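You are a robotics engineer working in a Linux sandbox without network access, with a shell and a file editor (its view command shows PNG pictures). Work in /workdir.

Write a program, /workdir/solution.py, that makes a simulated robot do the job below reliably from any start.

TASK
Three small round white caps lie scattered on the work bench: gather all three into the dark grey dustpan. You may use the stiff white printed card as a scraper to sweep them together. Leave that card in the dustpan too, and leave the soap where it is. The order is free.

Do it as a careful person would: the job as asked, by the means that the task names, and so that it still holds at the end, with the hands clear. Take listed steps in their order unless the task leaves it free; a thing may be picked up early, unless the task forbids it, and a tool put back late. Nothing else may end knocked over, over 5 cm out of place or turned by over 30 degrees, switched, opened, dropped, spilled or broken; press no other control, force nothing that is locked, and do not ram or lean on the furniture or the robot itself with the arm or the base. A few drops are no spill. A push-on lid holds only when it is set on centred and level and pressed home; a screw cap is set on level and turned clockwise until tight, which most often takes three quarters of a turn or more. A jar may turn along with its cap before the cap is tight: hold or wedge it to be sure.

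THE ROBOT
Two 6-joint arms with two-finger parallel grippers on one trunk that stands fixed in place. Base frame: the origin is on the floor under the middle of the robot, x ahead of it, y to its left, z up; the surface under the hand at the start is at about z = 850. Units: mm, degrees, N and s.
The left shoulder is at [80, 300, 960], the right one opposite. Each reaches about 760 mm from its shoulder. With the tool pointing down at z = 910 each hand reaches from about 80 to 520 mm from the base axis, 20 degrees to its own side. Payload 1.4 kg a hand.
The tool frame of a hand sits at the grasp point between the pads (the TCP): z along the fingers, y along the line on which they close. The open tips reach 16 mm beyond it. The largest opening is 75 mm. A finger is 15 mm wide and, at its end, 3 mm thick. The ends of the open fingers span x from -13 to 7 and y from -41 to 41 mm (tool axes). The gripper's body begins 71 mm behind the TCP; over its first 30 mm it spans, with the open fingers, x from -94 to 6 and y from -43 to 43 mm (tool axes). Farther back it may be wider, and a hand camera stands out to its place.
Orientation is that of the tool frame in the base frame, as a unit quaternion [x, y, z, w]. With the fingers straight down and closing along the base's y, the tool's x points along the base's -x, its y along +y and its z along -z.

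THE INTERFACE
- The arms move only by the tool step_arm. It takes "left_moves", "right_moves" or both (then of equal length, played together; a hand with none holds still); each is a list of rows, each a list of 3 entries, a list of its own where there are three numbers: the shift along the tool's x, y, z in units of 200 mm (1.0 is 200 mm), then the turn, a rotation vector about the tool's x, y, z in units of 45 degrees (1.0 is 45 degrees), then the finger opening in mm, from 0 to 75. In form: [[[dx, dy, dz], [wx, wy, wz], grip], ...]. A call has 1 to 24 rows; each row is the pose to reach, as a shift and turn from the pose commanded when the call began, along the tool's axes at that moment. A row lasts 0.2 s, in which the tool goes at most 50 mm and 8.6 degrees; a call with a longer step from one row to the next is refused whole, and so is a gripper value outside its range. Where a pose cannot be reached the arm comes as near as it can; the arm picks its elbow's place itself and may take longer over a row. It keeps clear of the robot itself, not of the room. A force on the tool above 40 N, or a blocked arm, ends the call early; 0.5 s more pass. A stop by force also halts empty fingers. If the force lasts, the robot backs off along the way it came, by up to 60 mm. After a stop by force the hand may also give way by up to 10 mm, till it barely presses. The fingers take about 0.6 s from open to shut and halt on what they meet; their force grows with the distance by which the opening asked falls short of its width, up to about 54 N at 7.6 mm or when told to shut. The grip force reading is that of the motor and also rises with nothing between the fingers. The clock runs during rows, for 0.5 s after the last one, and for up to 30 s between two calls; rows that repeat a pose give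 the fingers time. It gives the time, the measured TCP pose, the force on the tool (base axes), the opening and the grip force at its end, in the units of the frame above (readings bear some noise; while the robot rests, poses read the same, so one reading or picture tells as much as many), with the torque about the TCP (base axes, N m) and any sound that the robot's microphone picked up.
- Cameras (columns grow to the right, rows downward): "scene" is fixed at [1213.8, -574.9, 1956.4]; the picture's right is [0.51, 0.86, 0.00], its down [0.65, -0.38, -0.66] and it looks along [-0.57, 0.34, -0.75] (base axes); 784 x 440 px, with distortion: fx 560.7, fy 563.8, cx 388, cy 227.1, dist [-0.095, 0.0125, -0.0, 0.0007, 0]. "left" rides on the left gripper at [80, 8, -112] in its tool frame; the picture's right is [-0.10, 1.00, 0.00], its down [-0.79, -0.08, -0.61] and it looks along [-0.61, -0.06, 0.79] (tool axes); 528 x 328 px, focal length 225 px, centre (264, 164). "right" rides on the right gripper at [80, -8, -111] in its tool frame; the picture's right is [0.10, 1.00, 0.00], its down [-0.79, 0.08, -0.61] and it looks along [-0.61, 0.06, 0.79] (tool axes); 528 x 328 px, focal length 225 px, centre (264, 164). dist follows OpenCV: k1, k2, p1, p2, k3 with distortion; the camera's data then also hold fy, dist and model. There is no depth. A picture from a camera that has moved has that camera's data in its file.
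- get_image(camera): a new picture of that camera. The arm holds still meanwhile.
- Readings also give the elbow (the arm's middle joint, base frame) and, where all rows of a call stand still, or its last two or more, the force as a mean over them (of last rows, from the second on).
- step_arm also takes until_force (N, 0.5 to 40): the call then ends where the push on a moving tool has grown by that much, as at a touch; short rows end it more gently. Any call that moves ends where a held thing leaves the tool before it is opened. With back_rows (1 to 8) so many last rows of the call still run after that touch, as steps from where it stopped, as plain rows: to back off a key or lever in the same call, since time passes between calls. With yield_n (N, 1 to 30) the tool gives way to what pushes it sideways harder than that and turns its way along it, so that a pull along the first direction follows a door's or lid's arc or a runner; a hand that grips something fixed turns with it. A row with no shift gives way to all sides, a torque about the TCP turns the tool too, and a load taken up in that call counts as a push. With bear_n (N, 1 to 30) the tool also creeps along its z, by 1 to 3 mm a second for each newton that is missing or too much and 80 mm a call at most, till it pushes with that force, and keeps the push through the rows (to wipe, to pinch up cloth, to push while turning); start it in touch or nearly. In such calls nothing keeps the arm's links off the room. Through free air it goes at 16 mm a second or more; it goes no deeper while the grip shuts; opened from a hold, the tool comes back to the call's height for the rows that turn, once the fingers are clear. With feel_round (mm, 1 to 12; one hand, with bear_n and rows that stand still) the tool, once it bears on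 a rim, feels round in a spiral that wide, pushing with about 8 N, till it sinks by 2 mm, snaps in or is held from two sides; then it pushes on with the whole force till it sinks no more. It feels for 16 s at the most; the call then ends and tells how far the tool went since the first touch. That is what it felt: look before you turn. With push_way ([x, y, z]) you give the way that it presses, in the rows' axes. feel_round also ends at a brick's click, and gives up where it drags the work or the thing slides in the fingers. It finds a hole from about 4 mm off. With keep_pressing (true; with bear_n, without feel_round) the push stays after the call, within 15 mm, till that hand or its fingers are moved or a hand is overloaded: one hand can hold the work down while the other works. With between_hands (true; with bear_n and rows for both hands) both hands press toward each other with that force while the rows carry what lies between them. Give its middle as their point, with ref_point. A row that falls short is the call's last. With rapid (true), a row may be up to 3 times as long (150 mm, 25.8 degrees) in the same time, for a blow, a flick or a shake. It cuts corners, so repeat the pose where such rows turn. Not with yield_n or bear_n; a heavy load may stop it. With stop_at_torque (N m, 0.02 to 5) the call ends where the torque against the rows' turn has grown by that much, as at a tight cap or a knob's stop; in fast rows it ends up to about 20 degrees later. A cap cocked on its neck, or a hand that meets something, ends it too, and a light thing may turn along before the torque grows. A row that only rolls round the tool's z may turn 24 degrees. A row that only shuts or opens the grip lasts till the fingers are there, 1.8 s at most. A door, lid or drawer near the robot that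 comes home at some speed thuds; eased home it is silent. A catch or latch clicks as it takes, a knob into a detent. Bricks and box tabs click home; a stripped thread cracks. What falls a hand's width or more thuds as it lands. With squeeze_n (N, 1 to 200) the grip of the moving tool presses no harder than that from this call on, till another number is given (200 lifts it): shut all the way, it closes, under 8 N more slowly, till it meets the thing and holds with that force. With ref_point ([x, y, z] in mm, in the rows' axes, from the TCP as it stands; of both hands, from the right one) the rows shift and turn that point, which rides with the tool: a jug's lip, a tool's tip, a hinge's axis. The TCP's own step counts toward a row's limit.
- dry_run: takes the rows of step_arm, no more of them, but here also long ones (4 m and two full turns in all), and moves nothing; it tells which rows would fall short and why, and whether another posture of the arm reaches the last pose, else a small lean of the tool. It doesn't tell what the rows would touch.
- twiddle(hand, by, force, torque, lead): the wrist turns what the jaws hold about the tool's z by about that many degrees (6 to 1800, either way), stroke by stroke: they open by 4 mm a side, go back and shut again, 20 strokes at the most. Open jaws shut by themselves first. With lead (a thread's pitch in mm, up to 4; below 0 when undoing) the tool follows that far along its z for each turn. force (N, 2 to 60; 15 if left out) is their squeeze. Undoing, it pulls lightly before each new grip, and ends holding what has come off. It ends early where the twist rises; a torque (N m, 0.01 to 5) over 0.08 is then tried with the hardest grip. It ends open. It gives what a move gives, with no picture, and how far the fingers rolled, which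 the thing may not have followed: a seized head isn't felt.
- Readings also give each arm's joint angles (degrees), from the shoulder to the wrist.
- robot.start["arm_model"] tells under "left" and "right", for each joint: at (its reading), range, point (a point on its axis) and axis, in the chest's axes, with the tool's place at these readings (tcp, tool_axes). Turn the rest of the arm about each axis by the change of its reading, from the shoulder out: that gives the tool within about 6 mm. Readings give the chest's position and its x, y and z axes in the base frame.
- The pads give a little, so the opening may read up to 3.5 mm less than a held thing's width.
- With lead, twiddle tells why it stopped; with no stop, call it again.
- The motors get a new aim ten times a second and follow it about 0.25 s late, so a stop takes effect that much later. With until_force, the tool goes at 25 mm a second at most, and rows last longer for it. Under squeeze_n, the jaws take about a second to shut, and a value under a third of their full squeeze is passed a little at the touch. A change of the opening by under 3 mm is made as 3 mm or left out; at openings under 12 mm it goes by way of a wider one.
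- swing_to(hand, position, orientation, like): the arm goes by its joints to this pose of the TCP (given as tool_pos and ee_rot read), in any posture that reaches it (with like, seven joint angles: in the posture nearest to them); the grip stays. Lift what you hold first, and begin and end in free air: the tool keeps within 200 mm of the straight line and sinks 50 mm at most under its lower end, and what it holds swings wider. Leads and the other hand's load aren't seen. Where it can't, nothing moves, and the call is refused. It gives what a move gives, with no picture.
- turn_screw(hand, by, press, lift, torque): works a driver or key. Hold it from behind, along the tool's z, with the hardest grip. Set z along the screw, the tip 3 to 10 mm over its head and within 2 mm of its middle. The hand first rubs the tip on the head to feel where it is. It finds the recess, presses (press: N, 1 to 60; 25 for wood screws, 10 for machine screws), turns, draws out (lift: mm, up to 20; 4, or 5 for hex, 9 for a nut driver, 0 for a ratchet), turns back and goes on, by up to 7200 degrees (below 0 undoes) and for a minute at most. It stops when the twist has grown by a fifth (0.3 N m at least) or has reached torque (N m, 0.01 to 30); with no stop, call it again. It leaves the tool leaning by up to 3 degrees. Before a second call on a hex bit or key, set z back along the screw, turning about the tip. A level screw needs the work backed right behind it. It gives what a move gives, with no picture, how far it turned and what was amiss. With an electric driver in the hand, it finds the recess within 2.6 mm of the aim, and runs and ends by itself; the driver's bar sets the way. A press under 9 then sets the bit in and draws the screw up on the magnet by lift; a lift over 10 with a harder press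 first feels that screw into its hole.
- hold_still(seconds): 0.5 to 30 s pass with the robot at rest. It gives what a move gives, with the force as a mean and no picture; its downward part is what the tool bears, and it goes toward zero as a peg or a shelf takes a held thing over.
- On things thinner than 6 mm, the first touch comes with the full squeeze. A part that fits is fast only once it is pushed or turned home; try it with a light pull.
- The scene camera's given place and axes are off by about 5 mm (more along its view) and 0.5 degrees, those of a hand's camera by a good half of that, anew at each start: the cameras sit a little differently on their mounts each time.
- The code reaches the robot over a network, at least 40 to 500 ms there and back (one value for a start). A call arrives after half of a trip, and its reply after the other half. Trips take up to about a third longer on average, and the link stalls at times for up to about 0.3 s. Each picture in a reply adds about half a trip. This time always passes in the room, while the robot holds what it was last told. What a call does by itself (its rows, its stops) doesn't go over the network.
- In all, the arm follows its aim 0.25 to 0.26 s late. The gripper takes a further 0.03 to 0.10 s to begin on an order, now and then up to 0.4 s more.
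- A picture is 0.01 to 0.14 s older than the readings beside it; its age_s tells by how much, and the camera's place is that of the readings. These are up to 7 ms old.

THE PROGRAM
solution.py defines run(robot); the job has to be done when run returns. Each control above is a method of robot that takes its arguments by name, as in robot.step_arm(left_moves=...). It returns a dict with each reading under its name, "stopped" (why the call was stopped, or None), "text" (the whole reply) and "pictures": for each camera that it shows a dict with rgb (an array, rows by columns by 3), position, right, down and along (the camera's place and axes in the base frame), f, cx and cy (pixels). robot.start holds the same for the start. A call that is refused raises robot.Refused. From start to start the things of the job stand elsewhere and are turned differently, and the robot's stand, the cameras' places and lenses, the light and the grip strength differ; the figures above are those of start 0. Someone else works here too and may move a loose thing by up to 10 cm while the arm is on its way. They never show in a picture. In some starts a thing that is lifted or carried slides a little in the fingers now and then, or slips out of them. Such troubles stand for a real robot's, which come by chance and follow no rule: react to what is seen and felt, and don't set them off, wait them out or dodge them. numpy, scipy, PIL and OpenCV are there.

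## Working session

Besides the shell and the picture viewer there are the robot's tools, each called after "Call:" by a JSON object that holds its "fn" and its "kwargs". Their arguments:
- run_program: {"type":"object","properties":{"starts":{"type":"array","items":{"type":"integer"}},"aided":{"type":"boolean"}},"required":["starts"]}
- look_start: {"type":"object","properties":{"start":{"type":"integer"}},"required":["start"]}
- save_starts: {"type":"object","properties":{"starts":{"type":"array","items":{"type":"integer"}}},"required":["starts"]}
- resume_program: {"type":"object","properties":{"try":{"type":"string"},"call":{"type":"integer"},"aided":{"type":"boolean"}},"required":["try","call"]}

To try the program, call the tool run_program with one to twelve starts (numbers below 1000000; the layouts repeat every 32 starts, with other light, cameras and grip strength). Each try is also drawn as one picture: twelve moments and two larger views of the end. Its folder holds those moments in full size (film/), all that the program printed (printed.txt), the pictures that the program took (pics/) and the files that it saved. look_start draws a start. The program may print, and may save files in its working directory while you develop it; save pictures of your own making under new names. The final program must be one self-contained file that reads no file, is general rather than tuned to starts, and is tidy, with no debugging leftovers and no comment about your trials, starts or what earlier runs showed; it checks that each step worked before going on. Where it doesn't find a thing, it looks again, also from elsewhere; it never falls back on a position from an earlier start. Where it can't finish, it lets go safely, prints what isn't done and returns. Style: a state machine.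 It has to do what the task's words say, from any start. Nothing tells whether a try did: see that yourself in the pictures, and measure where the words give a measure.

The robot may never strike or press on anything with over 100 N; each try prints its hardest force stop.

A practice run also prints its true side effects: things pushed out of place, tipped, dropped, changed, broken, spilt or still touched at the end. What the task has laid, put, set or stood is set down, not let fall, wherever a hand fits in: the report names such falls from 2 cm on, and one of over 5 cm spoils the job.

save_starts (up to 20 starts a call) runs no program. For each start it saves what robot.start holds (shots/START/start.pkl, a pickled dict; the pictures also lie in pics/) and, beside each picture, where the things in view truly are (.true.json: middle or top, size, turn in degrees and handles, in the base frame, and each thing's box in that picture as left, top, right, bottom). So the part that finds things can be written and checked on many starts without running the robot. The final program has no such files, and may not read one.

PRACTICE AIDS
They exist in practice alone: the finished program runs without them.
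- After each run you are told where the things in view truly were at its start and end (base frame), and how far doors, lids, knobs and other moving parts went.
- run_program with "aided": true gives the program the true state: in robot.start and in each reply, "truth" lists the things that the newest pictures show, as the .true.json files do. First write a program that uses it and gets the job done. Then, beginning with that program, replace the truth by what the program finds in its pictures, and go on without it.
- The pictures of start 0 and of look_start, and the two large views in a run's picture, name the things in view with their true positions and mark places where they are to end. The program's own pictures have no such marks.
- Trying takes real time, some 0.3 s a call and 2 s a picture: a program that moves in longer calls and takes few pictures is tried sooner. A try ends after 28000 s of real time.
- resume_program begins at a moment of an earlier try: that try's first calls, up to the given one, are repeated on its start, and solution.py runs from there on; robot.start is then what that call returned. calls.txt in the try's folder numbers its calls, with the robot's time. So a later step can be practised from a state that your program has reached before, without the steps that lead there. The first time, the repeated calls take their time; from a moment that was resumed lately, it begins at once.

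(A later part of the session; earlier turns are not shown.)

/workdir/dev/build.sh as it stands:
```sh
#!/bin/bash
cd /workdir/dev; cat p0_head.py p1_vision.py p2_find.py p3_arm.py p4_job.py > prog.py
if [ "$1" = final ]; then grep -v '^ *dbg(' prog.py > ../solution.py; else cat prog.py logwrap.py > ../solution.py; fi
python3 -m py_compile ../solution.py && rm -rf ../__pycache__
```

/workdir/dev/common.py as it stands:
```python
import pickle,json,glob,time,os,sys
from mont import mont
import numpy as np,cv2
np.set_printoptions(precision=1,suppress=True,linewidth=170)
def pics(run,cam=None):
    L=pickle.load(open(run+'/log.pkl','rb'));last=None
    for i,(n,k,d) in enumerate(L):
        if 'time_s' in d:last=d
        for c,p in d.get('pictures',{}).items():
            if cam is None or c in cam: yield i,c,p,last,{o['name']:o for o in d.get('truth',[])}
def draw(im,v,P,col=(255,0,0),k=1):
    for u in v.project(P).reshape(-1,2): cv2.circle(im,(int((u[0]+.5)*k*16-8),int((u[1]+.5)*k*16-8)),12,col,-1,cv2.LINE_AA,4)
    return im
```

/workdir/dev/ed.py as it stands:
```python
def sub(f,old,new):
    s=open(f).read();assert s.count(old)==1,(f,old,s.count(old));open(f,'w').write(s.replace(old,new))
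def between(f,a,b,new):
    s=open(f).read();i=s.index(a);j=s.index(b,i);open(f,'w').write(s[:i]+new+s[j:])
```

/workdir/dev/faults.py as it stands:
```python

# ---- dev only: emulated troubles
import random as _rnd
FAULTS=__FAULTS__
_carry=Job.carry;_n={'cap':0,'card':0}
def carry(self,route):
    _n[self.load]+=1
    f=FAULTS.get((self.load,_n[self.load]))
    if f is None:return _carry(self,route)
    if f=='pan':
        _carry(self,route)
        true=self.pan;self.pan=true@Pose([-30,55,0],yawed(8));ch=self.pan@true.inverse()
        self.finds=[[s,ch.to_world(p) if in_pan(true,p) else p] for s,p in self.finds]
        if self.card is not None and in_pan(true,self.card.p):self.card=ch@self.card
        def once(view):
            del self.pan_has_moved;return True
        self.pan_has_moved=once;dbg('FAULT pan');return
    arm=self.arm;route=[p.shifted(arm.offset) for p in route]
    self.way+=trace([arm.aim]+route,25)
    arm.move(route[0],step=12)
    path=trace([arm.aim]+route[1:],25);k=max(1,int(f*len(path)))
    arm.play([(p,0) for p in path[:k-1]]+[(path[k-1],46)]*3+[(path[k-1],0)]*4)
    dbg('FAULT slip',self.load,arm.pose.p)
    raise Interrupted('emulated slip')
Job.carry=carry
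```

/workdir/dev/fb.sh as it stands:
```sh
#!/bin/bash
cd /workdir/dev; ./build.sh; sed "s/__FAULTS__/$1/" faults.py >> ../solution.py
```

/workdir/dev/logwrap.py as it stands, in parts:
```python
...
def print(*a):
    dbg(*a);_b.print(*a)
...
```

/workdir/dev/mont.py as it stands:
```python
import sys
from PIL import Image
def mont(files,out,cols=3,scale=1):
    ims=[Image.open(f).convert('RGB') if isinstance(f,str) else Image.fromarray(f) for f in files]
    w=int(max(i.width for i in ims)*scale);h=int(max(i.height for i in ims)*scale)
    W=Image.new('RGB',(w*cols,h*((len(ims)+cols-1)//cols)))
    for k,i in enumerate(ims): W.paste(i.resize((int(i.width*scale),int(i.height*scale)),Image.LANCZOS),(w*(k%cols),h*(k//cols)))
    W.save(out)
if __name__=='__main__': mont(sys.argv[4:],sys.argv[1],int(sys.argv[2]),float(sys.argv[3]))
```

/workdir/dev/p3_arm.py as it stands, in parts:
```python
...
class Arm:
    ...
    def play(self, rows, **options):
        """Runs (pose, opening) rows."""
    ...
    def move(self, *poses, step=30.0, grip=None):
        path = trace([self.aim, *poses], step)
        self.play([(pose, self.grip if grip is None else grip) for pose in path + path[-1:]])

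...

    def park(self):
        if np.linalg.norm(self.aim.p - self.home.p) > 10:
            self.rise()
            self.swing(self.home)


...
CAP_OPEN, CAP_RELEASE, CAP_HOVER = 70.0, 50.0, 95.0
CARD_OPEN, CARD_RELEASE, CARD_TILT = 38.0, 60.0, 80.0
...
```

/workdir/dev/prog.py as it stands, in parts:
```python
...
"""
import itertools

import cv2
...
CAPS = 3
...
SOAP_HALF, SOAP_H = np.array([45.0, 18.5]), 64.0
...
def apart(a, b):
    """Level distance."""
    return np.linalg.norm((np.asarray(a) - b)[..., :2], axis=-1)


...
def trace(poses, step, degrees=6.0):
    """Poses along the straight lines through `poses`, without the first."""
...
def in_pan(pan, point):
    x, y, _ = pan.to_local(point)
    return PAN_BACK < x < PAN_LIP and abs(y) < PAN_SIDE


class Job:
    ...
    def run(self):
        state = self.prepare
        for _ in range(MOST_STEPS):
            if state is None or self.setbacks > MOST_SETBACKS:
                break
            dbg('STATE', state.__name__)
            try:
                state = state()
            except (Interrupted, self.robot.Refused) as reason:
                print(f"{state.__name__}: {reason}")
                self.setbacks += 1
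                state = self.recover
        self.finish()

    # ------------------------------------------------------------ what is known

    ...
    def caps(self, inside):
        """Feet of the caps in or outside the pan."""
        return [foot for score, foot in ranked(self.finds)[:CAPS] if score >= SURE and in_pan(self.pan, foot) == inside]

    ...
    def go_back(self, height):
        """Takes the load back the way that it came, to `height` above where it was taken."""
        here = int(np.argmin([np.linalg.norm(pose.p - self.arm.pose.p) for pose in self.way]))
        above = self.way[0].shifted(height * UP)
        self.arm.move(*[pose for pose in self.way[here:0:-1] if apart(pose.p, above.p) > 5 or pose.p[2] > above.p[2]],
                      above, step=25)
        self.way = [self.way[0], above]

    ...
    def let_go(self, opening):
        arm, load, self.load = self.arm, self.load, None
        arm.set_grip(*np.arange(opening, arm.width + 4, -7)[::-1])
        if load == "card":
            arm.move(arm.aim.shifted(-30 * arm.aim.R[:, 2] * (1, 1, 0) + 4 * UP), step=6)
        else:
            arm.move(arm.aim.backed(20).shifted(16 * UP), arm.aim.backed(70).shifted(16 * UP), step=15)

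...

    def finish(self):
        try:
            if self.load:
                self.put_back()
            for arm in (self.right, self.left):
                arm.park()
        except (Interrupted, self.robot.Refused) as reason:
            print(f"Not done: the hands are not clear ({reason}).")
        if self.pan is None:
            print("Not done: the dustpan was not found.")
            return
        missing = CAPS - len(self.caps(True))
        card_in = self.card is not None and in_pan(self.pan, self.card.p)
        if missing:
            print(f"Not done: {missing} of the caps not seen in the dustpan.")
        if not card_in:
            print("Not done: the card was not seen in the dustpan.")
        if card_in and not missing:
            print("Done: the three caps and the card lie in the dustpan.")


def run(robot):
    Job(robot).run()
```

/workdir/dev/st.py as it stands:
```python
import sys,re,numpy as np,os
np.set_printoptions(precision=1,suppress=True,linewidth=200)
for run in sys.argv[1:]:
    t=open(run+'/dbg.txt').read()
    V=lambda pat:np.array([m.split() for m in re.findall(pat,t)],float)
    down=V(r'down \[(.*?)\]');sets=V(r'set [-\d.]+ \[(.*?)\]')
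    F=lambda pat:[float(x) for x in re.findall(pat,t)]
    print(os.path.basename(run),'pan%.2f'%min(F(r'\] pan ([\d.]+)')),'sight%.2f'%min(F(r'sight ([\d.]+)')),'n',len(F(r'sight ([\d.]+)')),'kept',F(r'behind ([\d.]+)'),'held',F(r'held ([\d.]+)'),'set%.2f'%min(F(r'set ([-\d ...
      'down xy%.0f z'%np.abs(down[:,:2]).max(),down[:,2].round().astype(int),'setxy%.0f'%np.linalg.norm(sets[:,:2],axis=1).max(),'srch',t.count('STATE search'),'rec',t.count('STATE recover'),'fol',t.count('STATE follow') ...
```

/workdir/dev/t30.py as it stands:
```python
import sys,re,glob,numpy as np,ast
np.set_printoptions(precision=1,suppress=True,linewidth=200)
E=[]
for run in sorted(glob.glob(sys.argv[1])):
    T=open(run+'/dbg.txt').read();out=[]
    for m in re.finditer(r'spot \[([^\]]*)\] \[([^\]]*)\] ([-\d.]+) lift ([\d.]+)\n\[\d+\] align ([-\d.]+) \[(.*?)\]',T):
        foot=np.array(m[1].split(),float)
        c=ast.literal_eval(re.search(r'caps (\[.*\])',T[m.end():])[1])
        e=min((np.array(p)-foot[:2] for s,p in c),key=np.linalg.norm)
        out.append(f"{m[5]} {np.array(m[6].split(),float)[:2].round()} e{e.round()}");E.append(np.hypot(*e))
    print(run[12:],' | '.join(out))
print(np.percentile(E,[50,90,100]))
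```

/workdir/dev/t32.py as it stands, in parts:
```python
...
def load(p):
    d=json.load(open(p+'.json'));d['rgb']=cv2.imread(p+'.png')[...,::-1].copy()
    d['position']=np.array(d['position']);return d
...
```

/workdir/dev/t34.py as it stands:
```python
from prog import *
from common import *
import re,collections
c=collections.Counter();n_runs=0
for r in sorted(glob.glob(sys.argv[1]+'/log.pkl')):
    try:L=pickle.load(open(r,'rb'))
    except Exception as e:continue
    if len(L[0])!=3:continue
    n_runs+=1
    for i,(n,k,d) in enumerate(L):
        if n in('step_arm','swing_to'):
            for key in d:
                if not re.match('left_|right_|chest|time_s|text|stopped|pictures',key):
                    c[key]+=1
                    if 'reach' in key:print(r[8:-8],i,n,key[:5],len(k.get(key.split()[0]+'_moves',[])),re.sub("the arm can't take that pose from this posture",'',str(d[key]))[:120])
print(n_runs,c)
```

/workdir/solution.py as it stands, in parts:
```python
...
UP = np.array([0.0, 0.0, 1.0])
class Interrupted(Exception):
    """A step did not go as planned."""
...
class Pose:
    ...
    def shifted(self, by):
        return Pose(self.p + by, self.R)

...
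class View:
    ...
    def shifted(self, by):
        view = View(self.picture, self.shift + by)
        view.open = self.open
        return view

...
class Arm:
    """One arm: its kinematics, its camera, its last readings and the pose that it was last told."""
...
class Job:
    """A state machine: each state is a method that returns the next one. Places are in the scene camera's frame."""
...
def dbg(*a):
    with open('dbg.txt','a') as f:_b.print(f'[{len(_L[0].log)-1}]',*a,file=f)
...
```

Call:
{"fn": "run_program", "kwargs": {"starts": [137,120,129,133,141,14]}}

```text
start 137: the program ran to its end; ended at 182 s after 120 calls; force stops 0; side effects: none; picture: runs/030_start137/film.png
truly, at the start (base frame, mm): lime shampoo cap middle [360.0, 20.0, 860.0], turned 90.0 degrees; dustpan middle [431.0, -234.0, 882.0], turned -95.0 degrees; gummy bottle cap middle [510.0, 170.0, 860.0], turned 90.0 degrees; musk shampoo cap middle [380.0, 140.0, 860.0], turned 90.0 degrees; shelf care card middle [500.0, 30.0, 914.0], turned 90.0 degrees; self-inking stamp middle [620.0, -470.0, 894.0], turned -90.0 degrees; stamp's sprung foot middle [620.0, -470.0, 869.0], slid to -0.0 (shut 0.0, open 12.0); dusty rose soap pack middle [680.0, 245.0, 879.0], turned 90.0 degrees; shea soap box middle [500.0, 30.0, 882.0], turned 90.0 degrees; sticky herbal soap pack middle [680.0, -130.0, 878.0], turned 90.0 degrees; dusty lemon soap pack middle [690.0, 130.0, 878.0], turned 90.0 degrees; dusty aqua soap pack middle [670.0, 0.0, 878.0], turned 90.0 degrees; scan key middle [800.0, -370.0, 879.0], slid to -0.0 (shut 0.0, open 2.0)
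truly, at the end (base frame, mm): lime shampoo cap middle [408.0, -303.0, 864.0], turned 43.0 degrees; dustpan middle [433.0, -233.0, 882.0], turned -96.0 degrees; gummy bottle cap middle [381.0, -246.0, 864.0], turned 100.0 degrees; musk shampoo cap middle [342.0, -295.0, 864.0], turned 16.0 degrees; shelf care card middle [477.0, -295.0, 854.0], turned 83.0 degrees
truly, parts that move: stamp's sprung foot slides from 0 (shut) to 12 (open) mm: -0 at the start, -0 to -0 on the way, -0 at the end; scan key slides from 0 (shut) to 2 (open) mm: -0 at the start, -0 to -0 on the way, -0 at the end; kitchen scale tare button slides from 0 (shut) to 2 (open) mm: -0 at the start, -0 to -0 on the way, -0 at the end
Done: the three caps and the card lie in the dustpan.

start 120: the program ran to its end; ended at 163 s after 118 calls; force stops 0; side effects: none; picture: runs/030_start120/film.png
truly, at the start (base frame, mm): lime shampoo cap middle [360.0, 70.0, 860.0], turned 90.0 degrees; dustpan middle [422.0, -235.0, 882.0], turned -75.0 degrees; gummy bottle cap middle [510.0, 220.0, 860.0], turned 90.0 degrees; musk shampoo cap middle [380.0, 190.0, 860.0], turned 90.0 degrees; shelf care card middle [500.0, 80.0, 914.0], turned 90.0 degrees; shea soap box middle [500.0, 80.0, 882.0], turned 90.0 degrees; stamp's sprung foot middle [620.0, -420.0, 869.0], slid to -0.0 (shut 0.0, open 12.0); self-inking stamp middle [620.0, -420.0, 894.0], turned -90.0 degrees; dusty rose soap pack middle [680.0, 295.0, 879.0], turned 90.0 degrees; dusty lemon soap pack middle [690.0, 180.0, 878.0], turned 90.0 degrees; sticky herbal soap pack middle [680.0, -80.0, 878.0], turned 90.0 degrees; dusty aqua soap pack middle [670.0, 50.0, 878.0], turned 90.0 degrees; scan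 key middle [800.0, -320.0, 879.0], slid to -0.0 (shut 0.0, open 2.0)
truly, at the end (base frame, mm): lime shampoo cap middle [425.0, -307.0, 864.0], turned 39.0 degrees; dustpan middle [422.0, -233.0, 882.0], turned -75.0 degrees; gummy bottle cap middle [412.0, -254.0, 864.0], turned 91.0 degrees; musk shampoo cap middle [372.0, -297.0, 864.0], turned 32.0 degrees; shelf care card middle [488.0, -276.0, 854.0], turned 105.0 degrees
truly, parts that move: stamp's sprung foot slides from 0 (shut) to 12 (open) mm: -0 at the start, -0 to -0 on the way, -0 at the end; scan key slides from 0 (shut) to 2 (open) mm: -0 at the start, -0 to -0 on the way, -0 at the end; print key slides from 0 (shut) to 2 (open) mm: -0 at the start, -0 to -0 on the way, -0 at the end; top pedestal drawer slides from 0 (shut) to 455 (open) mm: 0 at the start, 0 to 0 on the way, 0 at the end
Done: the three caps and the card lie in the dustpan.

start 129: the program ran to its end; ended at 248 s after 152 calls; force stops 0; side effects: none; picture: runs/030_start129/film.png
truly, at the start (base frame, mm): lime shampoo cap middle [410.0, 70.0, 860.0], turned 90.0 degrees; dustpan middle [482.0, -209.0, 882.0], turned -80.0 degrees; gummy bottle cap middle [560.0, 220.0, 860.0], turned 90.0 degrees; musk shampoo cap middle [430.0, 190.0, 860.0], turned 90.0 degrees; shelf care card middle [550.0, 80.0, 914.0], turned 90.0 degrees; shea soap box middle [550.0, 80.0, 882.0], turned 90.0 degrees; self-inking stamp middle [670.0, -420.0, 894.0], turned -90.0 degrees; stamp's sprung foot middle [670.0, -420.0, 869.0], slid to -0.0 (shut 0.0, open 12.0); dusty rose soap pack middle [730.0, 295.0, 879.0], turned 90.0 degrees; dusty lemon soap pack middle [740.0, 180.0, 878.0], turned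 90.0 degrees; sticky herbal soap pack middle [730.0, -80.0, 878.0], turned 90.0 degrees; dusty aqua soap pack middle [720.0, 50.0, 878.0], turned 90.0 degrees
truly, at the end (base frame, mm): lime shampoo cap middle [474.0, -280.0, 864.0], turned 48.0 degrees; dustpan middle [482.0, -209.0, 882.0], turned -80.0 degrees; gummy bottle cap middle [435.0, -236.0, 864.0], turned 104.0 degrees; musk shampoo cap middle [406.0, -297.0, 864.0], turned -22.0 degrees; shelf care card middle [542.0, -258.0, 854.0], turned 100.0 degrees
truly, parts that move: stamp's sprung foot slides from 0 (shut) to 12 (open) mm: -0 at the start, -0 to -0 on the way, -0 at the end; scan key slides from 0 (shut) to 2 (open) mm: -0 at the start, -0 to -0 on the way, -0 at the end; kitchen scale tare button slides from 0 (shut) to 2 (open) mm: -0 at the start, -0 to -0 on the way, -0 at the end; print key slides from 0 (shut) to 2 (open) mm: -0 at the start, -0 to -0 on the way, -0 at the end
Done: the three caps and the card lie in the dustpan.

start 133: the program ran to its end; ended at 170 s after 118 calls; force stops 0; side effects: none; picture: runs/030_start133/film.png
truly, at the start (base frame, mm): lime shampoo cap middle [360.0, 20.0, 860.0], turned 90.0 degrees; dustpan middle [449.0, -227.0, 882.0], turned -90.0 degrees; gummy bottle cap middle [510.0, 170.0, 860.0], turned 90.0 degrees; musk shampoo cap middle [380.0, 140.0, 860.0], turned 90.0 degrees; shelf care card middle [500.0, 30.0, 914.0], turned 90.0 degrees; self-inking stamp middle [620.0, -470.0, 894.0], turned -90.0 degrees; stamp's sprung foot middle [620.0, -470.0, 869.0], slid to -0.0 (shut 0.0, open 12.0); shea soap box middle [500.0, 30.0, 882.0], turned 90.0 degrees; dusty rose soap pack middle [680.0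, 245.0, 879.0], turned 90.0 degrees; sticky herbal soap pack middle [680.0, -130.0, 878.0], turned 90.0 degrees; dusty lemon soap pack middle [690.0, 130.0, 878.0], turned 90.0 degrees; dusty aqua soap pack middle [670.0, 0.0, 878.0], turned 90.0 degrees; scan key middle [800.0, -370.0, 879.0], slid to -0.0 (shut 0.0, open 2.0)
truly, at the end (base frame, mm): lime shampoo cap middle [430.0, -298.0, 864.0], turned 43.0 degrees; dustpan middle [448.0, -227.0, 882.0], turned -90.0 degrees; gummy bottle cap middle [417.0, -249.0, 864.0], turned 121.0 degrees; musk shampoo cap middle [363.0, -298.0, 864.0], turned 31.0 degrees; shelf care card middle [498.0, -286.0, 854.0], turned 90.0 degrees
truly, parts that move: stamp's sprung foot slides from 0 (shut) to 12 (open) mm: -0 at the start, -0 to -0 on the way, -0 at the end; scan key slides from 0 (shut) to 2 (open) mm: -0 at the start, -0 to -0 on the way, -0 at the end
Done: the three caps and the card lie in the dustpan.

start 141: the program ran to its end; ended at 223 s after 145 calls; force stops 0; side effects: none; picture: runs/030_start141/film.png
truly, at the start (base frame, mm): lime shampoo cap middle [460.0, 70.0, 860.0], turned 90.0 degrees; dustpan middle [508.0, -245.0, 882.0], turned -87.0 degrees; gummy bottle cap middle [610.0, 220.0, 860.0], turned 90.0 degrees; musk shampoo cap middle [480.0, 190.0, 860.0], turned 90.0 degrees; shelf care card middle [600.0, 80.0, 914.0], turned 90.0 degrees; shea soap box middle [600.0, 80.0, 882.0], turned 90.0 degrees; dusty rose soap pack middle [780.0, 295.0, 879.0], turned 90.0 degrees; dusty lemon soap pack middle [790.0, 180.0, 878.0], turned 90.0 degrees; self-inking stamp middle [720.0, -420.0, 894.0], turned -90.0 degrees; stamp's sprung foot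 middle [720.0, -420.0, 869.0], slid to -0.0 (shut 0.0, open 12.0)
truly, at the end (base frame, mm): lime shampoo cap middle [492.0, -317.0, 864.0], turned 46.0 degrees; dustpan middle [504.0, -246.0, 882.0], turned -86.0 degrees; gummy bottle cap middle [462.0, -272.0, 864.0], turned 56.0 degrees; musk shampoo cap middle [426.0, -324.0, 864.0], turned 47.0 degrees; shelf care card middle [560.0, -298.0, 854.0], turned 92.0 degrees
truly, parts that move: stamp's sprung foot slides from 0 (shut) to 12 (open) mm: -0 at the start, -0 to -0 on the way, -0 at the end
Done: the three caps and the card lie in the dustpan.

start 14: the program ran to its end; ended at 224 s after 146 calls; force stops 0; side effects: none; picture: runs/030_start14/film.png
truly, at the start (base frame, mm): lime shampoo cap middle [460.0, -30.0, 860.0], turned 90.0 degrees; dustpan middle [499.0, -350.0, 882.0], turned 93.0 degrees; gummy bottle cap middle [610.0, 120.0, 860.0], turned 90.0 degrees; musk shampoo cap middle [480.0, 90.0, 860.0], turned 90.0 degrees; shelf care card middle [600.0, -20.0, 914.0], turned 90.0 degrees; shea soap box middle [600.0, -20.0, 882.0], turned 90.0 degrees; self-inking stamp middle [720.0, -520.0, 894.0], turned -90.0 degrees; stamp's sprung foot middle [720.0, -520.0, 869.0], slid to -0.0 (shut 0.0, open 12.0); dusty rose soap pack middle [780.0, 195.0, 879.0], turned 90.0 degrees; sticky herbal soap pack middle [780.0, -180.0, 878.0], turned 90.0 degrees; dusty aqua soap pack middle [770.0, -50.0, 878.0], turned 90.0 degrees
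truly, at the end (base frame, mm): lime shampoo cap middle [473.0, -280.0, 864.0], turned 54.0 degrees; dustpan middle [498.0, -350.0, 882.0], turned 93.0 degrees; gummy bottle cap middle [452.0, -337.0, 864.0], turned -52.0 degrees; musk shampoo cap middle [409.0, -282.0, 864.0], turned 48.0 degrees; shelf care card middle [544.0, -291.0, 854.0], turned 91.0 degrees
truly, parts that move: stamp's sprung foot slides from 0 (shut) to 12 (open) mm: -0 at the start, -0 to -0 on the way, -0 at the end; scan key slides from 0 (shut) to 2 (open) mm: -0 at the start, -0 to -0 on the way, -0 at the end; kitchen scale tare button slides from 0 (shut) to 2 (open) mm: -0 at the start, -0 to -0 on the way, -0 at the end
Done: the three caps and the card lie in the dustpan.
```

```bash
cd /workdir/dev; python3 t34.py '../runs/030*'; grep -h 'spot' ../runs/030_*/dbg.txt | awk '{print $(NF-2),$NF}' | sort | uniq -c; python3 t30.py '../runs/030*' | tail -8; python3 st.py '../runs/030*' | tail -12; cat chk.py
```

```text
6 Counter({"right joints allow a turn about the tool's z of": 300, "left joints allow a turn about the tool's z of": 127})
     10 26.0 26.0
      2 48.0 48.0
     13 70.0 70.0
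      2 90.0 90.0
start120 
start129 
start133 
start137 
start14 
start141 
import numpy as np,sys
def check(D):
  for s,(pan,caps,card) in D.items():
    a=np.radians(pan[2]);R=np.array([[np.cos(a),-np.sin(a)],[np.sin(a),np.cos(a)]]);o=np.array(pan[:2])+40*R[:,0]
    c=(np.array(caps)-o)@R
    b=np.radians(card[2]);Q=np.array([[np.cos(b),-np.sin(b)],[np.sin(b),np.cos(b)]])
    k=(np.array(card[:2])+np.array([(x,y) for x in(-63.5,63.5) for y in(-38,38)])@Q.T-o)@R
    gap=min(np.linalg.norm(c[i]-c[j]) for i in range(3) for j in range(i))-33
    print(s,'cap rim to lip %.0f, to wall %.0f, cap gap %.0f | card x %.0f..%.0f (floor -84..86, lip to 131), |y| %.0f of 121'%(86-c[:,0].max()-16.5,min(121-abs(c[:,1]).max(),c[:,0].min()+84)-16.5,gap,k[:,0].min(),k[:,0].max(),abs(k[:,1]).max()))
if __name__=='__main__':check({
118:((489,-373,85),[(477,-302),(474,-352),(425,-331)],(543,-322,85)),
119:((502,-264,87),[(474,-189),(488,-254),(420,-206)],(557,-208,87)),
120:((422,-235,-75),[(428,-309),(413,-257),(374,-302)],(487,-277,103)),
121:((550,-308,90),[(530,-235),(500,-286),(467,-241)],(600,-255,90)),
122:((499,-258,90),[(480,-187),(450,-244),(412,-187)],(549,-202,90)),
123:((521,-262,77),[(519,-189),(474,-234),(453,-175)],(580,-217,78)),
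125:((517,-251,84),[(505,-179),(484,-235),(441,-177)],(572,-205,86)),
126:((500,-257,90),[(485,-186),(452,-232),(412,-185)],(552,-204,90)),
127:((517,-321,108),[(481,-258),(464,-310),(432,-274)],(549,-252,107)),
128:((474,-358,79),[(472,-285),(429,-329),(408,-271)],(533,-314,76)),
129:((482,-209,-80),[(477,-281),(438,-235),(407,-295)],(541,-259,99))})Traceback (most recent call last):
  File "/workdir/dev/t30.py", line 12, in <module>
    print(np.percentile(E,[50,90,100]))
          ~~~~~~~~~~~~~^^^^^^^^^^^^^^^
    return _quantile_unchecked(
        a, q, axis, out, overwrite_input, method, keepdims, weights)
    return _ureduce(a,
                    func=_quantile_ureduce_func,
    ...<5 lines>...
                    overwrite_input=overwrite_input,
                    method=method)
    r = func(a, **kwargs)
    result = _quantile(arr,
                       quantiles=q,
    ...<2 lines>...
                       out=out,
                       weights=wgt)
    slices_having_nans = np.isnan(arr[-1, ...])
                                  ~~~^^^^^^^^^
IndexError: index -1 is out of bounds for axis 0 with size 0
Traceback (most recent call last):
  File "/workdir/dev/st.py", line 4, in <module>
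    t=open(run+'/dbg.txt').read()
      ~~~~^^^^^^^^^^^^^^^^
FileNotFoundError: [Errno 2] No such file or directory: '../runs/030*/dbg.txt'
```

```bash
cd /workdir/dev; ./build.sh; cat >> ../solution.py <<'E'

_reaches=Arm.reaches
Arm.reaches=lambda self,poses: False if len(poses)==1 else _reaches(self,poses)
_carry=Job.carry;_c=[0]
def carry(self,route):
    _c[0]+=self.load=='cap'
    if _c[0]==2 and self.load=='cap':
        dbg('FAULT reach')
        route=[route[0].shifted(450*UP)]+route[1:]
    return _carry(self,route)
Job.carry=carry
E
```

```text
(no output)
```

Call:
{"fn": "run_program", "kwargs": {"starts": [137,133,14]}}

```text
start 137: the program ran to its end; ended at 118 s after 84 calls; force stops 0; side effects: musk shampoo/cap is still touched; picture: runs/031_start137/film.png
truly, at the start (base frame, mm): lime shampoo cap middle [360.0, 20.0, 860.0], turned 90.0 degrees; dustpan middle [431.0, -234.0, 882.0], turned -95.0 degrees; gummy bottle cap middle [510.0, 170.0, 860.0], turned 90.0 degrees; musk shampoo cap middle [380.0, 140.0, 860.0], turned 90.0 degrees; shelf care card middle [500.0, 30.0, 914.0], turned 90.0 degrees; self-inking stamp middle [620.0, -470.0, 894.0], turned -90.0 degrees; stamp's sprung foot middle [620.0, -470.0, 869.0], slid to -0.0 (shut 0.0, open 12.0); dusty rose soap pack middle [680.0, 245.0, 879.0], turned 90.0 degrees; shea soap box middle [500.0, 30.0, 882.0], turned 90.0 degrees; sticky herbal soap pack middle [680.0, -130.0, 878.0], turned 90.0 degrees; dusty lemon soap pack middle [690.0, 130.0, 878.0], turned 90.0 degrees; dusty aqua soap pack middle [670.0, 0.0, 878.0], turned 90.0 degrees; scan key middle [800.0, -370.0, 879.0], slid to -0.0 (shut 0.0, open 2.0)
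truly, at the end (base frame, mm): lime shampoo cap middle [407.0, -301.0, 864.0], turned 43.0 degrees; dustpan middle [432.0, -230.0, 882.0], turned -95.0 degrees; gummy bottle cap middle [510.0, 170.0, 860.0], turned 90.0 degrees; musk shampoo cap middle [372.0, 137.0, 967.0], turned 90.0 degrees; shelf care card middle [477.0, -292.0, 854.0], turned 84.0 degrees; shea soap box middle [500.0, 30.0, 882.0], turned 90.0 degrees; dusty lemon soap pack middle [690.0, 130.0, 878.0], turned 90.0 degrees; dusty rose soap pack middle [680.0, 245.0, 879.0], turned 90.0 degrees; dusty aqua soap pack middle [670.0, 0.0, 878.0], turned 90.0 degrees; sticky herbal soap pack middle [680.0, -130.0, 878.0], turned 90.0 degrees
truly, parts that move: stamp's sprung foot slides from 0 (shut) to 12 (open) mm: -0 at the start, -0 to -0 on the way, -0 at the end; scan key slides from 0 (shut) to 2 (open) mm: -0 at the start, -0 to -0 on the way, -0 at the end; kitchen scale tare button slides from 0 (shut) to 2 (open) mm: -0 at the start, -0 to -0 on the way, -0 at the end
set_cap: the arm has fallen short
put_back: the arm has fallen short
put_back: the arm has fallen short
put_back: the arm has fallen short
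put_back: the arm has fallen short
put_back: the arm has fallen short
put_back: the arm has fallen short
put_back: the arm has fallen short
put_back: the arm has fallen short
put_back: the arm has fallen short
put_back: the arm has fallen short
Not done: the hands are not clear (the arm has fallen short).
Not done: 2 of the caps not seen in the dustpan.

start 133: the program ran to its end; ended at 110 s after 84 calls; force stops 0; side effects: musk shampoo/cap is still touched; picture: runs/031_start133/film.png
truly, at the start (base frame, mm): lime shampoo cap middle [360.0, 20.0, 860.0], turned 90.0 degrees; dustpan middle [449.0, -227.0, 882.0], turned -90.0 degrees; gummy bottle cap middle [510.0, 170.0, 860.0], turned 90.0 degrees; musk shampoo cap middle [380.0, 140.0, 860.0], turned 90.0 degrees; shelf care card middle [500.0, 30.0, 914.0], turned 90.0 degrees; self-inking stamp middle [620.0, -470.0, 894.0], turned -90.0 degrees; stamp's sprung foot middle [620.0, -470.0, 869.0], slid to -0.0 (shut 0.0, open 12.0); shea soap box middle [500.0, 30.0, 882.0], turned 90.0 degrees; dusty rose soap pack middle [680.0, 245.0, 879.0], turned 90.0 degrees; sticky herbal soap pack middle [680.0, -130.0, 878.0], turned 90.0 degrees; dusty lemon soap pack middle [690.0, 130.0, 878.0], turned 90.0 degrees; dusty aqua soap pack middle [670.0, 0.0, 878.0], turned 90.0 degrees; scan key middle [800.0, -370.0, 879.0], slid to -0.0 (shut 0.0, open 2.0)
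truly, at the end (base frame, mm): lime shampoo cap middle [431.0, -297.0, 864.0], turned 44.0 degrees; dustpan middle [449.0, -227.0, 882.0], turned -90.0 degrees; gummy bottle cap middle [510.0, 170.0, 860.0], turned 90.0 degrees; musk shampoo cap middle [379.0, 140.0, 975.0], turned 90.0 degrees; shelf care card middle [499.0, -286.0, 854.0], turned 90.0 degrees; shea soap box middle [500.0, 30.0, 882.0], turned 90.0 degrees; dusty lemon soap pack middle [690.0, 130.0, 878.0], turned 90.0 degrees; dusty rose soap pack middle [680.0, 245.0, 879.0], turned 90.0 degrees; dusty aqua soap pack middle [670.0, 0.0, 878.0], turned 90.0 degrees; sticky herbal soap pack middle [680.0, -130.0, 878.0], turned 90.0 degrees
truly, parts that move: stamp's sprung foot slides from 0 (shut) to 12 (open) mm: -0 at the start, -0 to -0 on the way, -0 at the end; scan key slides from 0 (shut) to 2 (open) mm: -0 at the start, -0 to -0 on the way, -0 at the end
set_cap: the arm has fallen short
put_back: the arm has fallen short
put_back: the arm has fallen short
put_back: the arm has fallen short
put_back: the arm has fallen short
put_back: the arm has fallen short
put_back: the arm has fallen short
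put_back: the arm has fallen short
put_back: the arm has fallen short
put_back: the arm has fallen short
put_back: the arm has fallen short
Not done: the hands are not clear (the arm has fallen short).
Not done: 2 of the caps not seen in the dustpan.

start 14: the program ran to its end; ended at 221 s after 143 calls; force stops 0; side effects: none; picture: runs/031_start14/film.png
truly, at the start (base frame, mm): lime shampoo cap middle [460.0, -30.0, 860.0], turned 90.0 degrees; dustpan middle [499.0, -350.0, 882.0], turned 93.0 degrees; gummy bottle cap middle [610.0, 120.0, 860.0], turned 90.0 degrees; musk shampoo cap middle [480.0, 90.0, 860.0], turned 90.0 degrees; shelf care card middle [600.0, -20.0, 914.0], turned 90.0 degrees; shea soap box middle [600.0, -20.0, 882.0], turned 90.0 degrees; self-inking stamp middle [720.0, -520.0, 894.0], turned -90.0 degrees; stamp's sprung foot middle [720.0, -520.0, 869.0], slid to -0.0 (shut 0.0, open 12.0); dusty rose soap pack middle [780.0, 195.0, 879.0], turned 90.0 degrees; sticky herbal soap pack middle [780.0, -180.0, 878.0], turned 90.0 degrees; dusty aqua soap pack middle [770.0, -50.0, 878.0], turned 90.0 degrees
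truly, at the end (base frame, mm): lime shampoo cap middle [473.0, -279.0, 864.0], turned 56.0 degrees; dustpan middle [498.0, -351.0, 882.0], turned 93.0 degrees; gummy bottle cap middle [481.0, -332.0, 864.0], turned -55.0 degrees; musk shampoo cap middle [428.0, -307.0, 864.0], turned 66.0 degrees; shelf care card middle [545.0, -291.0, 854.0], turned 90.0 degrees
truly, parts that move: stamp's sprung foot slides from 0 (shut) to 12 (open) mm: -0 at the start, -0 to -0 on the way, -0 at the end; scan key slides from 0 (shut) to 2 (open) mm: -0 at the start, -0 to -0 on the way, -0 at the end; kitchen scale tare button slides from 0 (shut) to 2 (open) mm: -0 at the start, -0 to -0 on the way, -0 at the end
set_cap: the arm has fallen short
Done: the three caps and the card lie in the dustpan.
```

```bash
cd /workdir/dev; cat > t36.py <<'E'
from prog import *
from common import *
L=pickle.load(open(f'../runs/{sys.argv[1]}/log.pkl','rb'))
for i in range(int(sys.argv[2]),int(sys.argv[3])):
    n,k,d=L[i]
    print(i,n,{a:(np.round([r[0] for r in b],3)*200).round(0).tolist()[:5] if 'moves' in a else b for a,b in k.items()})
    if n=='step_arm':
        print('   ',d['right_tool_pos'],d['right_joint angles'],d['stopped'],[v for a,v in d.items() if 'reach' in a])
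E
grep -n -B3 -A4 FAULT ../runs/031_start137/dbg.txt; python3 t36.py 031_start137 60 72
```

```text
45-[61] width 31.8 rest [ 0.7 -2.8 -1.9]
46-[61] STATE set_cap
47-[62] spot [ 335.2 -295.4  853.9] [ 29. -85.   4.] -19.0128203220743 lift 70.0 first 26.0
48:[62] FAULT reach
49-[63] set_cap: the arm has fallen short
50-[63] STATE recover
51-[64] STATE put_back
52-[65] put_back: the arm has fallen short
60 step_arm {'right_moves': [[5.0, 0.0, -2.0], [5.0, 0.0, -2.0]]}
    [375.6, 144.8, 873.3] [54.6, 49.7, 0.0, 59.7, 42.9, 90.0, 0.5] None []
61 step_arm {'right_moves': [[0.0, 0.0, 0.0], [0.0, 0.0, 0.0]], 'squeeze_n': 25}
    [373.7, 144.4, 872.6] [54.8, 49.4, 0.0, 60.4, 42.6, 90.1, 0.7] None []
62 get_image {'camera': 'scene'}
63 step_arm {'right_moves': [[-5.0, -0.0, -10.0], [-11.0, -0.0, -21.0], [-16.0, -0.0, -31.0], [-22.0, -0.0, -42.0], [-27.0, -0.0, -52.0]]}
    [373.4, 140.6, 980.4] [54.6, 59.1, 0.0, 16.7, 76.9, 90.1, 0.6] None ["row 10 (row 10: the arm can't take that pose from this posture; short by 9.0 mm and 0.0 degrees)"]
64 step_arm {'right_moves': [[0.0, 0.0, 0.0], [0.0, 0.0, 0.0]]}
    [372.6, 140.9, 980.2] [54.7, 59.1, 0.0, 16.7, 76.9, 90.1, 0.6] None []
65 step_arm {'right_moves': [[-6.0, 2.0, -9.0], [5.0, 2.0, 12.0], [16.0, 2.0, 33.0], [27.0, 2.0, 55.0], [38.0, 2.0, 76.0]]}
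    [372.5, 140.8, 980.2] [54.6, 59.4, 0.0, 16.1, 77.2, 90.1, 0.6] None ["row 1 (row 1: the arm can't take that pose from this posture; short by 10.0 mm and 0.0 degrees)"]
66 step_arm {'right_moves': [[0.0, 0.0, 0.0], [0.0, 0.0, 0.0]]}
    [372.5, 140.8, 980.3] [54.7, 59.4, 0.0, 16.1, 77.2, 90.1, 0.6] None []
67 step_arm {'right_moves': [[-7.0, 1.0, -9.0], [4.0, 1.0, 12.0], [16.0, 1.0, 33.0], [27.0, 1.0, 55.0], [38.0, 1.0, 76.0]]}
    [372.3, 140.8, 980.3] [54.7, 59.2, 0.0, 16.5, 77.0, 90.1, 0.6] None ["row 1 (row 1: the arm can't take that pose from this posture; short by 11.0 mm and 0.0 degrees)"]
68 step_arm {'right_moves': [[0.0, 0.0, 0.0], [0.0, 0.0, 0.0]]}
    [372.3, 140.9, 980.3] [54.7, 59.2, 0.0, 16.5, 77.0, 90.1, 0.6] None []
69 step_arm {'right_moves': [[-7.0, 1.0, -9.0], [4.0, 1.0, 12.0], [16.0, 1.0, 34.0], [27.0, 1.0, 55.0], [38.0, 1.0, 76.0]]}
    [372.2, 140.8, 980.5] [54.7, 58.9, 0.0, 16.9, 76.8, 90.1, 0.6] None ["row 1 (row 1: the arm can't take that pose from this posture; short by 10.0 mm and 0.0 degrees)"]
70 step_arm {'right_moves': [[0.0, 0.0, 0.0], [0.0, 0.0, 0.0]]}
    [372.2, 140.8, 980.4] [54.7, 59.0, 0.0, 16.9, 76.8, 90.1, 0.6] None []
71 step_arm {'right_moves': [[-7.0, 1.0, -9.0], [4.0, 1.0, 12.0], [16.0, 1.0, 34.0], [27.0, 1.0, 55.0], [38.0, 1.0, 76.0]]}
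    [371.9, 140.3, 980.3] [54.7, 59.0, 0.0, 16.7, 77.1, 90.1, 0.6] None ["row 1 (row 1: the arm can't take that pose from this posture; short by 11.0 mm and 0.0 degrees)"]
```

```bash
cd /workdir/dev; cat > /tmp/e3.py <<'E'
from ed import *
sub('p0_head.py','import itertools\n','import contextlib\nimport itertools\n')
f='p3_arm.py'
sub(f,'''    def park(self):
        if np.linalg.norm(self.aim.p - self.home.p) > 10:
''','''    def parked(self):
        return np.linalg.norm(self.aim.p - self.home.p) < 10

    def park(self):
        if not self.parked():
''')
f='p4_job.py'
sub(f,'''            try:
                state = state()
            except (Interrupted, self.robot.Refused) as reason:
                print(f"{state.__name__}: {reason}")
                self.setbacks += 1
                state = self.recover
        self.finish()
''','''            state = self.attempt(state)
        self.finish()

    def attempt(self, step):
        try:
            return step()
        except (Interrupted, self.robot.Refused) as reason:
            print(f"{step.__name__}: {reason}")
            self.setbacks += 1
            return self.recover
''')
between(f,'''        here = int(np.argmin(''','''        self.way = [self.way[0], above]''','''        gaps = [np.linalg.norm(pose.p - self.arm.pose.p) for pose in self.way]
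        behind = [self.way[i] for i in range(np.argmin(gaps), 0, -1) if gaps[i] > 20]
        above = self.way[0].shifted(height * UP)
        self.arm.move(*[pose for pose in behind if apart(pose.p, above.p) > 5 or pose.p[2] > above.p[2]], above, step=25)
''')
between(f,'    def finish(self):','def run(robot)','''    def put_down(self):
        """Where the way back is barred: sinks to the bench or to the first touch, and lets go there."""
        arm = self.arm
        depth = arm.pose.p[2] - self.way[0].p[2] + SOAP_H * (self.load == "card")
        with contextlib.suppress(Interrupted):
            arm.play([(pose, 0) for pose in trace([arm.aim, arm.aim.shifted(-depth * UP)], 12)], until_force=20)
        self.let_go(CARD_RELEASE if self.load == "card" else CAP_RELEASE)

    def finish(self):
        for step in (self.put_back, self.put_down):
            if self.load:
                self.attempt(step)
        for arm in (self.right, self.left):
            self.attempt(arm.park)
        undone = [] if self.left.parked() and self.right.parked() else ["the hands are not clear"]
        if self.pan is None:
            undone.append("the dustpan was not found")
        else:
            if len(self.caps(True)) < CAPS:
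                undone.append(f"only {len(self.caps(True))} of the caps were seen in the dustpan")
            if self.card is None or not in_pan(self.pan, self.card.p):
                undone.append("the card was not seen in the dustpan")
        print(f"Not done: {'; '.join(undone)}." if undone else "Done: the three caps and the card lie in the dustpan.")


''')
E
PYTHONPATH=. python3 /tmp/e3.py && ./build.sh; awk 'length>120' prog.py | grep -v dbg
```

```text
        self.arm.move(*[pose for pose in behind if apart(pose.p, above.p) > 5 or pose.p[2] > above.p[2]], above, step=25)
```

```bash
cd /workdir/dev; cat > /tmp/e4.py <<'E'
from ed import *
f='p4_job.py'
between(f,'''        gaps = [np.linalg.norm(''','''        self.way = [self.way[0], above]''','''        above = self.way[0].shifted(height * UP)
        gaps = [np.linalg.norm(pose.p - self.arm.pose.p) for pose in self.way]
        back = [self.way[i] for i in range(np.argmin(gaps), 0, -1) if gaps[i] > 20]
        self.arm.move(*[pose for pose in back if apart(pose.p, above.p) > 5 or pose.p[2] > above.p[2]], above, step=25)
''')
E
PYTHONPATH=. python3 /tmp/e4.py && ./build.sh; awk 'length>120' prog.py | grep -v dbg; cat >> ../solution.py <<'E'

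_reaches=Arm.reaches
Arm.reaches=lambda self,poses: False if len(poses)==1 else _reaches(self,poses)
_carry=Job.carry;_c=[0]
def carry(self,route):
    _c[0]+=self.load=='cap'
    if _c[0]==2 and self.load=='cap':
        dbg('FAULT reach')
        route=[route[0].shifted(450*UP)]+route[1:]
    return _carry(self,route)
Job.carry=carry
E
```

```text
(no output)
```

Call:
{"fn": "run_program", "kwargs": {"starts": [137,133,120]}}

```text
start 137: the program ran to its end; ended at 210 s after 139 calls; force stops 0; side effects: none; picture: runs/032_start137/film.png
truly, at the start (base frame, mm): lime shampoo cap middle [360.0, 20.0, 860.0], turned 90.0 degrees; dustpan middle [431.0, -234.0, 882.0], turned -95.0 degrees; gummy bottle cap middle [510.0, 170.0, 860.0], turned 90.0 degrees; musk shampoo cap middle [380.0, 140.0, 860.0], turned 90.0 degrees; shelf care card middle [500.0, 30.0, 914.0], turned 90.0 degrees; self-inking stamp middle [620.0, -470.0, 894.0], turned -90.0 degrees; stamp's sprung foot middle [620.0, -470.0, 869.0], slid to -0.0 (shut 0.0, open 12.0); dusty rose soap pack middle [680.0, 245.0, 879.0], turned 90.0 degrees; shea soap box middle [500.0, 30.0, 882.0], turned 90.0 degrees; sticky herbal soap pack middle [680.0, -130.0, 878.0], turned 90.0 degrees; dusty lemon soap pack middle [690.0, 130.0, 878.0], turned 90.0 degrees; dusty aqua soap pack middle [670.0, 0.0, 878.0], turned 90.0 degrees; scan key middle [800.0, -370.0, 879.0], slid to -0.0 (shut 0.0, open 2.0)
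truly, at the end (base frame, mm): lime shampoo cap middle [406.0, -302.0, 864.0], turned 43.0 degrees; dustpan middle [432.0, -232.0, 882.0], turned -95.0 degrees; gummy bottle cap middle [381.0, -245.0, 864.0], turned 99.0 degrees; musk shampoo cap middle [342.0, -290.0, 864.0], turned 15.0 degrees; shelf care card middle [479.0, -296.0, 854.0], turned 84.0 degrees
truly, parts that move: stamp's sprung foot slides from 0 (shut) to 12 (open) mm: -0 at the start, -0 to -0 on the way, -0 at the end; scan key slides from 0 (shut) to 2 (open) mm: -0 at the start, -0 to -0 on the way, -0 at the end; kitchen scale tare button slides from 0 (shut) to 2 (open) mm: -0 at the start, -0 to -0 on the way, -0 at the end
set_cap: the arm has fallen short
Done: the three caps and the card lie in the dustpan.

start 133: the program ran to its end; ended at 195 s after 137 calls; force stops 0; side effects: none; picture: runs/032_start133/film.png
truly, at the start (base frame, mm): lime shampoo cap middle [360.0, 20.0, 860.0], turned 90.0 degrees; dustpan middle [449.0, -227.0, 882.0], turned -90.0 degrees; gummy bottle cap middle [510.0, 170.0, 860.0], turned 90.0 degrees; musk shampoo cap middle [380.0, 140.0, 860.0], turned 90.0 degrees; shelf care card middle [500.0, 30.0, 914.0], turned 90.0 degrees; self-inking stamp middle [620.0, -470.0, 894.0], turned -90.0 degrees; stamp's sprung foot middle [620.0, -470.0, 869.0], slid to -0.0 (shut 0.0, open 12.0); shea soap box middle [500.0, 30.0, 882.0], turned 90.0 degrees; dusty rose soap pack middle [680.0, 245.0, 879.0], turned 90.0 degrees; sticky herbal soap pack middle [680.0, -130.0, 878.0], turned 90.0 degrees; dusty lemon soap pack middle [690.0, 130.0, 878.0], turned 90.0 degrees; dusty aqua soap pack middle [670.0, 0.0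, 878.0], turned 90.0 degrees; scan key middle [800.0, -370.0, 879.0], slid to -0.0 (shut 0.0, open 2.0)
truly, at the end (base frame, mm): lime shampoo cap middle [431.0, -296.0, 864.0], turned 43.0 degrees; dustpan middle [448.0, -227.0, 882.0], turned -90.0 degrees; gummy bottle cap middle [401.0, -246.0, 864.0], turned 95.0 degrees; musk shampoo cap middle [360.0, -301.0, 864.0], turned 30.0 degrees; shelf care card middle [498.0, -287.0, 854.0], turned 90.0 degrees
truly, parts that move: stamp's sprung foot slides from 0 (shut) to 12 (open) mm: -0 at the start, -0 to -0 on the way, -0 at the end; scan key slides from 0 (shut) to 2 (open) mm: -0 at the start, -0 to -0 on the way, -0 at the end
set_cap: the arm has fallen short
Done: the three caps and the card lie in the dustpan.

start 120: the program ran to its end; ended at 218 s after 156 calls; force stops 0; side effects: none; picture: runs/032_start120/film.png
truly, at the start (base frame, mm): lime shampoo cap middle [360.0, 70.0, 860.0], turned 90.0 degrees; dustpan middle [422.0, -235.0, 882.0], turned -75.0 degrees; gummy bottle cap middle [510.0, 220.0, 860.0], turned 90.0 degrees; musk shampoo cap middle [380.0, 190.0, 860.0], turned 90.0 degrees; shelf care card middle [500.0, 80.0, 914.0], turned 90.0 degrees; shea soap box middle [500.0, 80.0, 882.0], turned 90.0 degrees; stamp's sprung foot middle [620.0, -420.0, 869.0], slid to -0.0 (shut 0.0, open 12.0); self-inking stamp middle [620.0, -420.0, 894.0], turned -90.0 degrees; dusty rose soap pack middle [680.0, 295.0, 879.0], turned 90.0 degrees; dusty lemon soap pack middle [690.0, 180.0, 878.0], turned 90.0 degrees; sticky herbal soap pack middle [680.0, -80.0, 878.0], turned 90.0 degrees; dusty aqua soap pack middle [670.0, 50.0, 878.0], turned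 90.0 degrees; scan key middle [800.0, -320.0, 879.0], slid to -0.0 (shut 0.0, open 2.0)
truly, at the end (base frame, mm): lime shampoo cap middle [425.0, -305.0, 864.0], turned 44.0 degrees; dustpan middle [424.0, -230.0, 882.0], turned -76.0 degrees; gummy bottle cap middle [384.0, -261.0, 864.0], turned 116.0 degrees; musk shampoo cap middle [359.0, -320.0, 864.0], turned 20.0 degrees; shelf care card middle [489.0, -274.0, 854.0], turned 104.0 degrees
truly, parts that move: stamp's sprung foot slides from 0 (shut) to 12 (open) mm: -0 at the start, -0 to -0 on the way, -0 at the end; scan key slides from 0 (shut) to 2 (open) mm: -0 at the start, -0 to -0 on the way, -0 at the end; print key slides from 0 (shut) to 2 (open) mm: -0 at the start, -0 to -0 on the way, -0 at the end; top pedestal drawer slides from 0 (shut) to 455 (open) mm: 0 at the start, 0 to 0 on the way, 0 at the end
set_cap: the arm has fallen short
Done: the three caps and the card lie in the dustpan.
```

```bash
cd /workdir/dev; ./build.sh; cat >> ../solution.py <<'E'

_carry=Job.carry;_c=[0]
def carry(self,route):
    _c[0]+=self.load=='cap'
    if _c[0]==2 and self.load=='cap':
        dbg('FAULT barred')
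        self.arm.move(route[0].shifted(self.arm.offset),step=12)
        def no(h):raise Interrupted('emulated: way barred')
        self.go_back=no
        raise Interrupted('emulated stop')
    return _carry(self,route)
Job.carry=carry
E
```

```text
(no output)
```

Call:
{"fn": "run_program", "kwargs": {"starts": [133]}}

```text
start 133: the program ran to its end; ended at 115 s after 78 calls; force stops 0; side effects: none; picture: runs/033_start133/film.png
truly, at the start (base frame, mm): lime shampoo cap middle [360.0, 20.0, 860.0], turned 90.0 degrees; dustpan middle [449.0, -227.0, 882.0], turned -90.0 degrees; gummy bottle cap middle [510.0, 170.0, 860.0], turned 90.0 degrees; musk shampoo cap middle [380.0, 140.0, 860.0], turned 90.0 degrees; shelf care card middle [500.0, 30.0, 914.0], turned 90.0 degrees; self-inking stamp middle [620.0, -470.0, 894.0], turned -90.0 degrees; stamp's sprung foot middle [620.0, -470.0, 869.0], slid to -0.0 (shut 0.0, open 12.0); shea soap box middle [500.0, 30.0, 882.0], turned 90.0 degrees; dusty rose soap pack middle [680.0, 245.0, 879.0], turned 90.0 degrees; sticky herbal soap pack middle [680.0, -130.0, 878.0], turned 90.0 degrees; dusty lemon soap pack middle [690.0, 130.0, 878.0], turned 90.0 degrees; dusty aqua soap pack middle [670.0, 0.0, 878.0], turned 90.0 degrees; scan key middle [800.0, -370.0, 879.0], slid to -0.0 (shut 0.0, open 2.0)
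truly, at the end (base frame, mm): lime shampoo cap middle [432.0, -297.0, 864.0], turned 43.0 degrees; dustpan middle [449.0, -227.0, 882.0], turned -90.0 degrees; gummy bottle cap middle [510.0, 170.0, 860.0], turned 90.0 degrees; musk shampoo cap middle [381.0, 141.0, 860.0], turned 90.0 degrees; shelf care card middle [498.0, -286.0, 854.0], turned 90.0 degrees
truly, parts that move: stamp's sprung foot slides from 0 (shut) to 12 (open) mm: -0 at the start, -0 to -0 on the way, -0 at the end; scan key slides from 0 (shut) to 2 (open) mm: -0 at the start, -0 to -0 on the way, -0 at the end
set_cap: emulated stop
put_back: emulated: way barred
put_back: emulated: way barred
put_back: emulated: way barred
put_back: emulated: way barred
put_back: emulated: way barred
put_back: emulated: way barred
put_back: emulated: way barred
put_back: emulated: way barred
put_back: emulated: way barred
put_back: emulated: way barred
put_back: emulated: way barred
Not done: only 1 of the caps were seen in the dustpan.
```

```bash
cd /workdir/dev; PYTHONPATH=. python3 - <<'E'
from ed import *
sub('p4_job.py','f"only {len(self.caps(True))} of the caps were seen in the dustpan"','f"the dustpan shows {len(self.caps(True))} of the {CAPS} caps"')
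sub('p4_job.py','"the card was not seen in the dustpan"','"the dustpan does not show the card"')
E
./fb.sh "{('card',1):'pan',('cap',1):'pan',('cap',3):0.3}"
```

```text
(no output)
```

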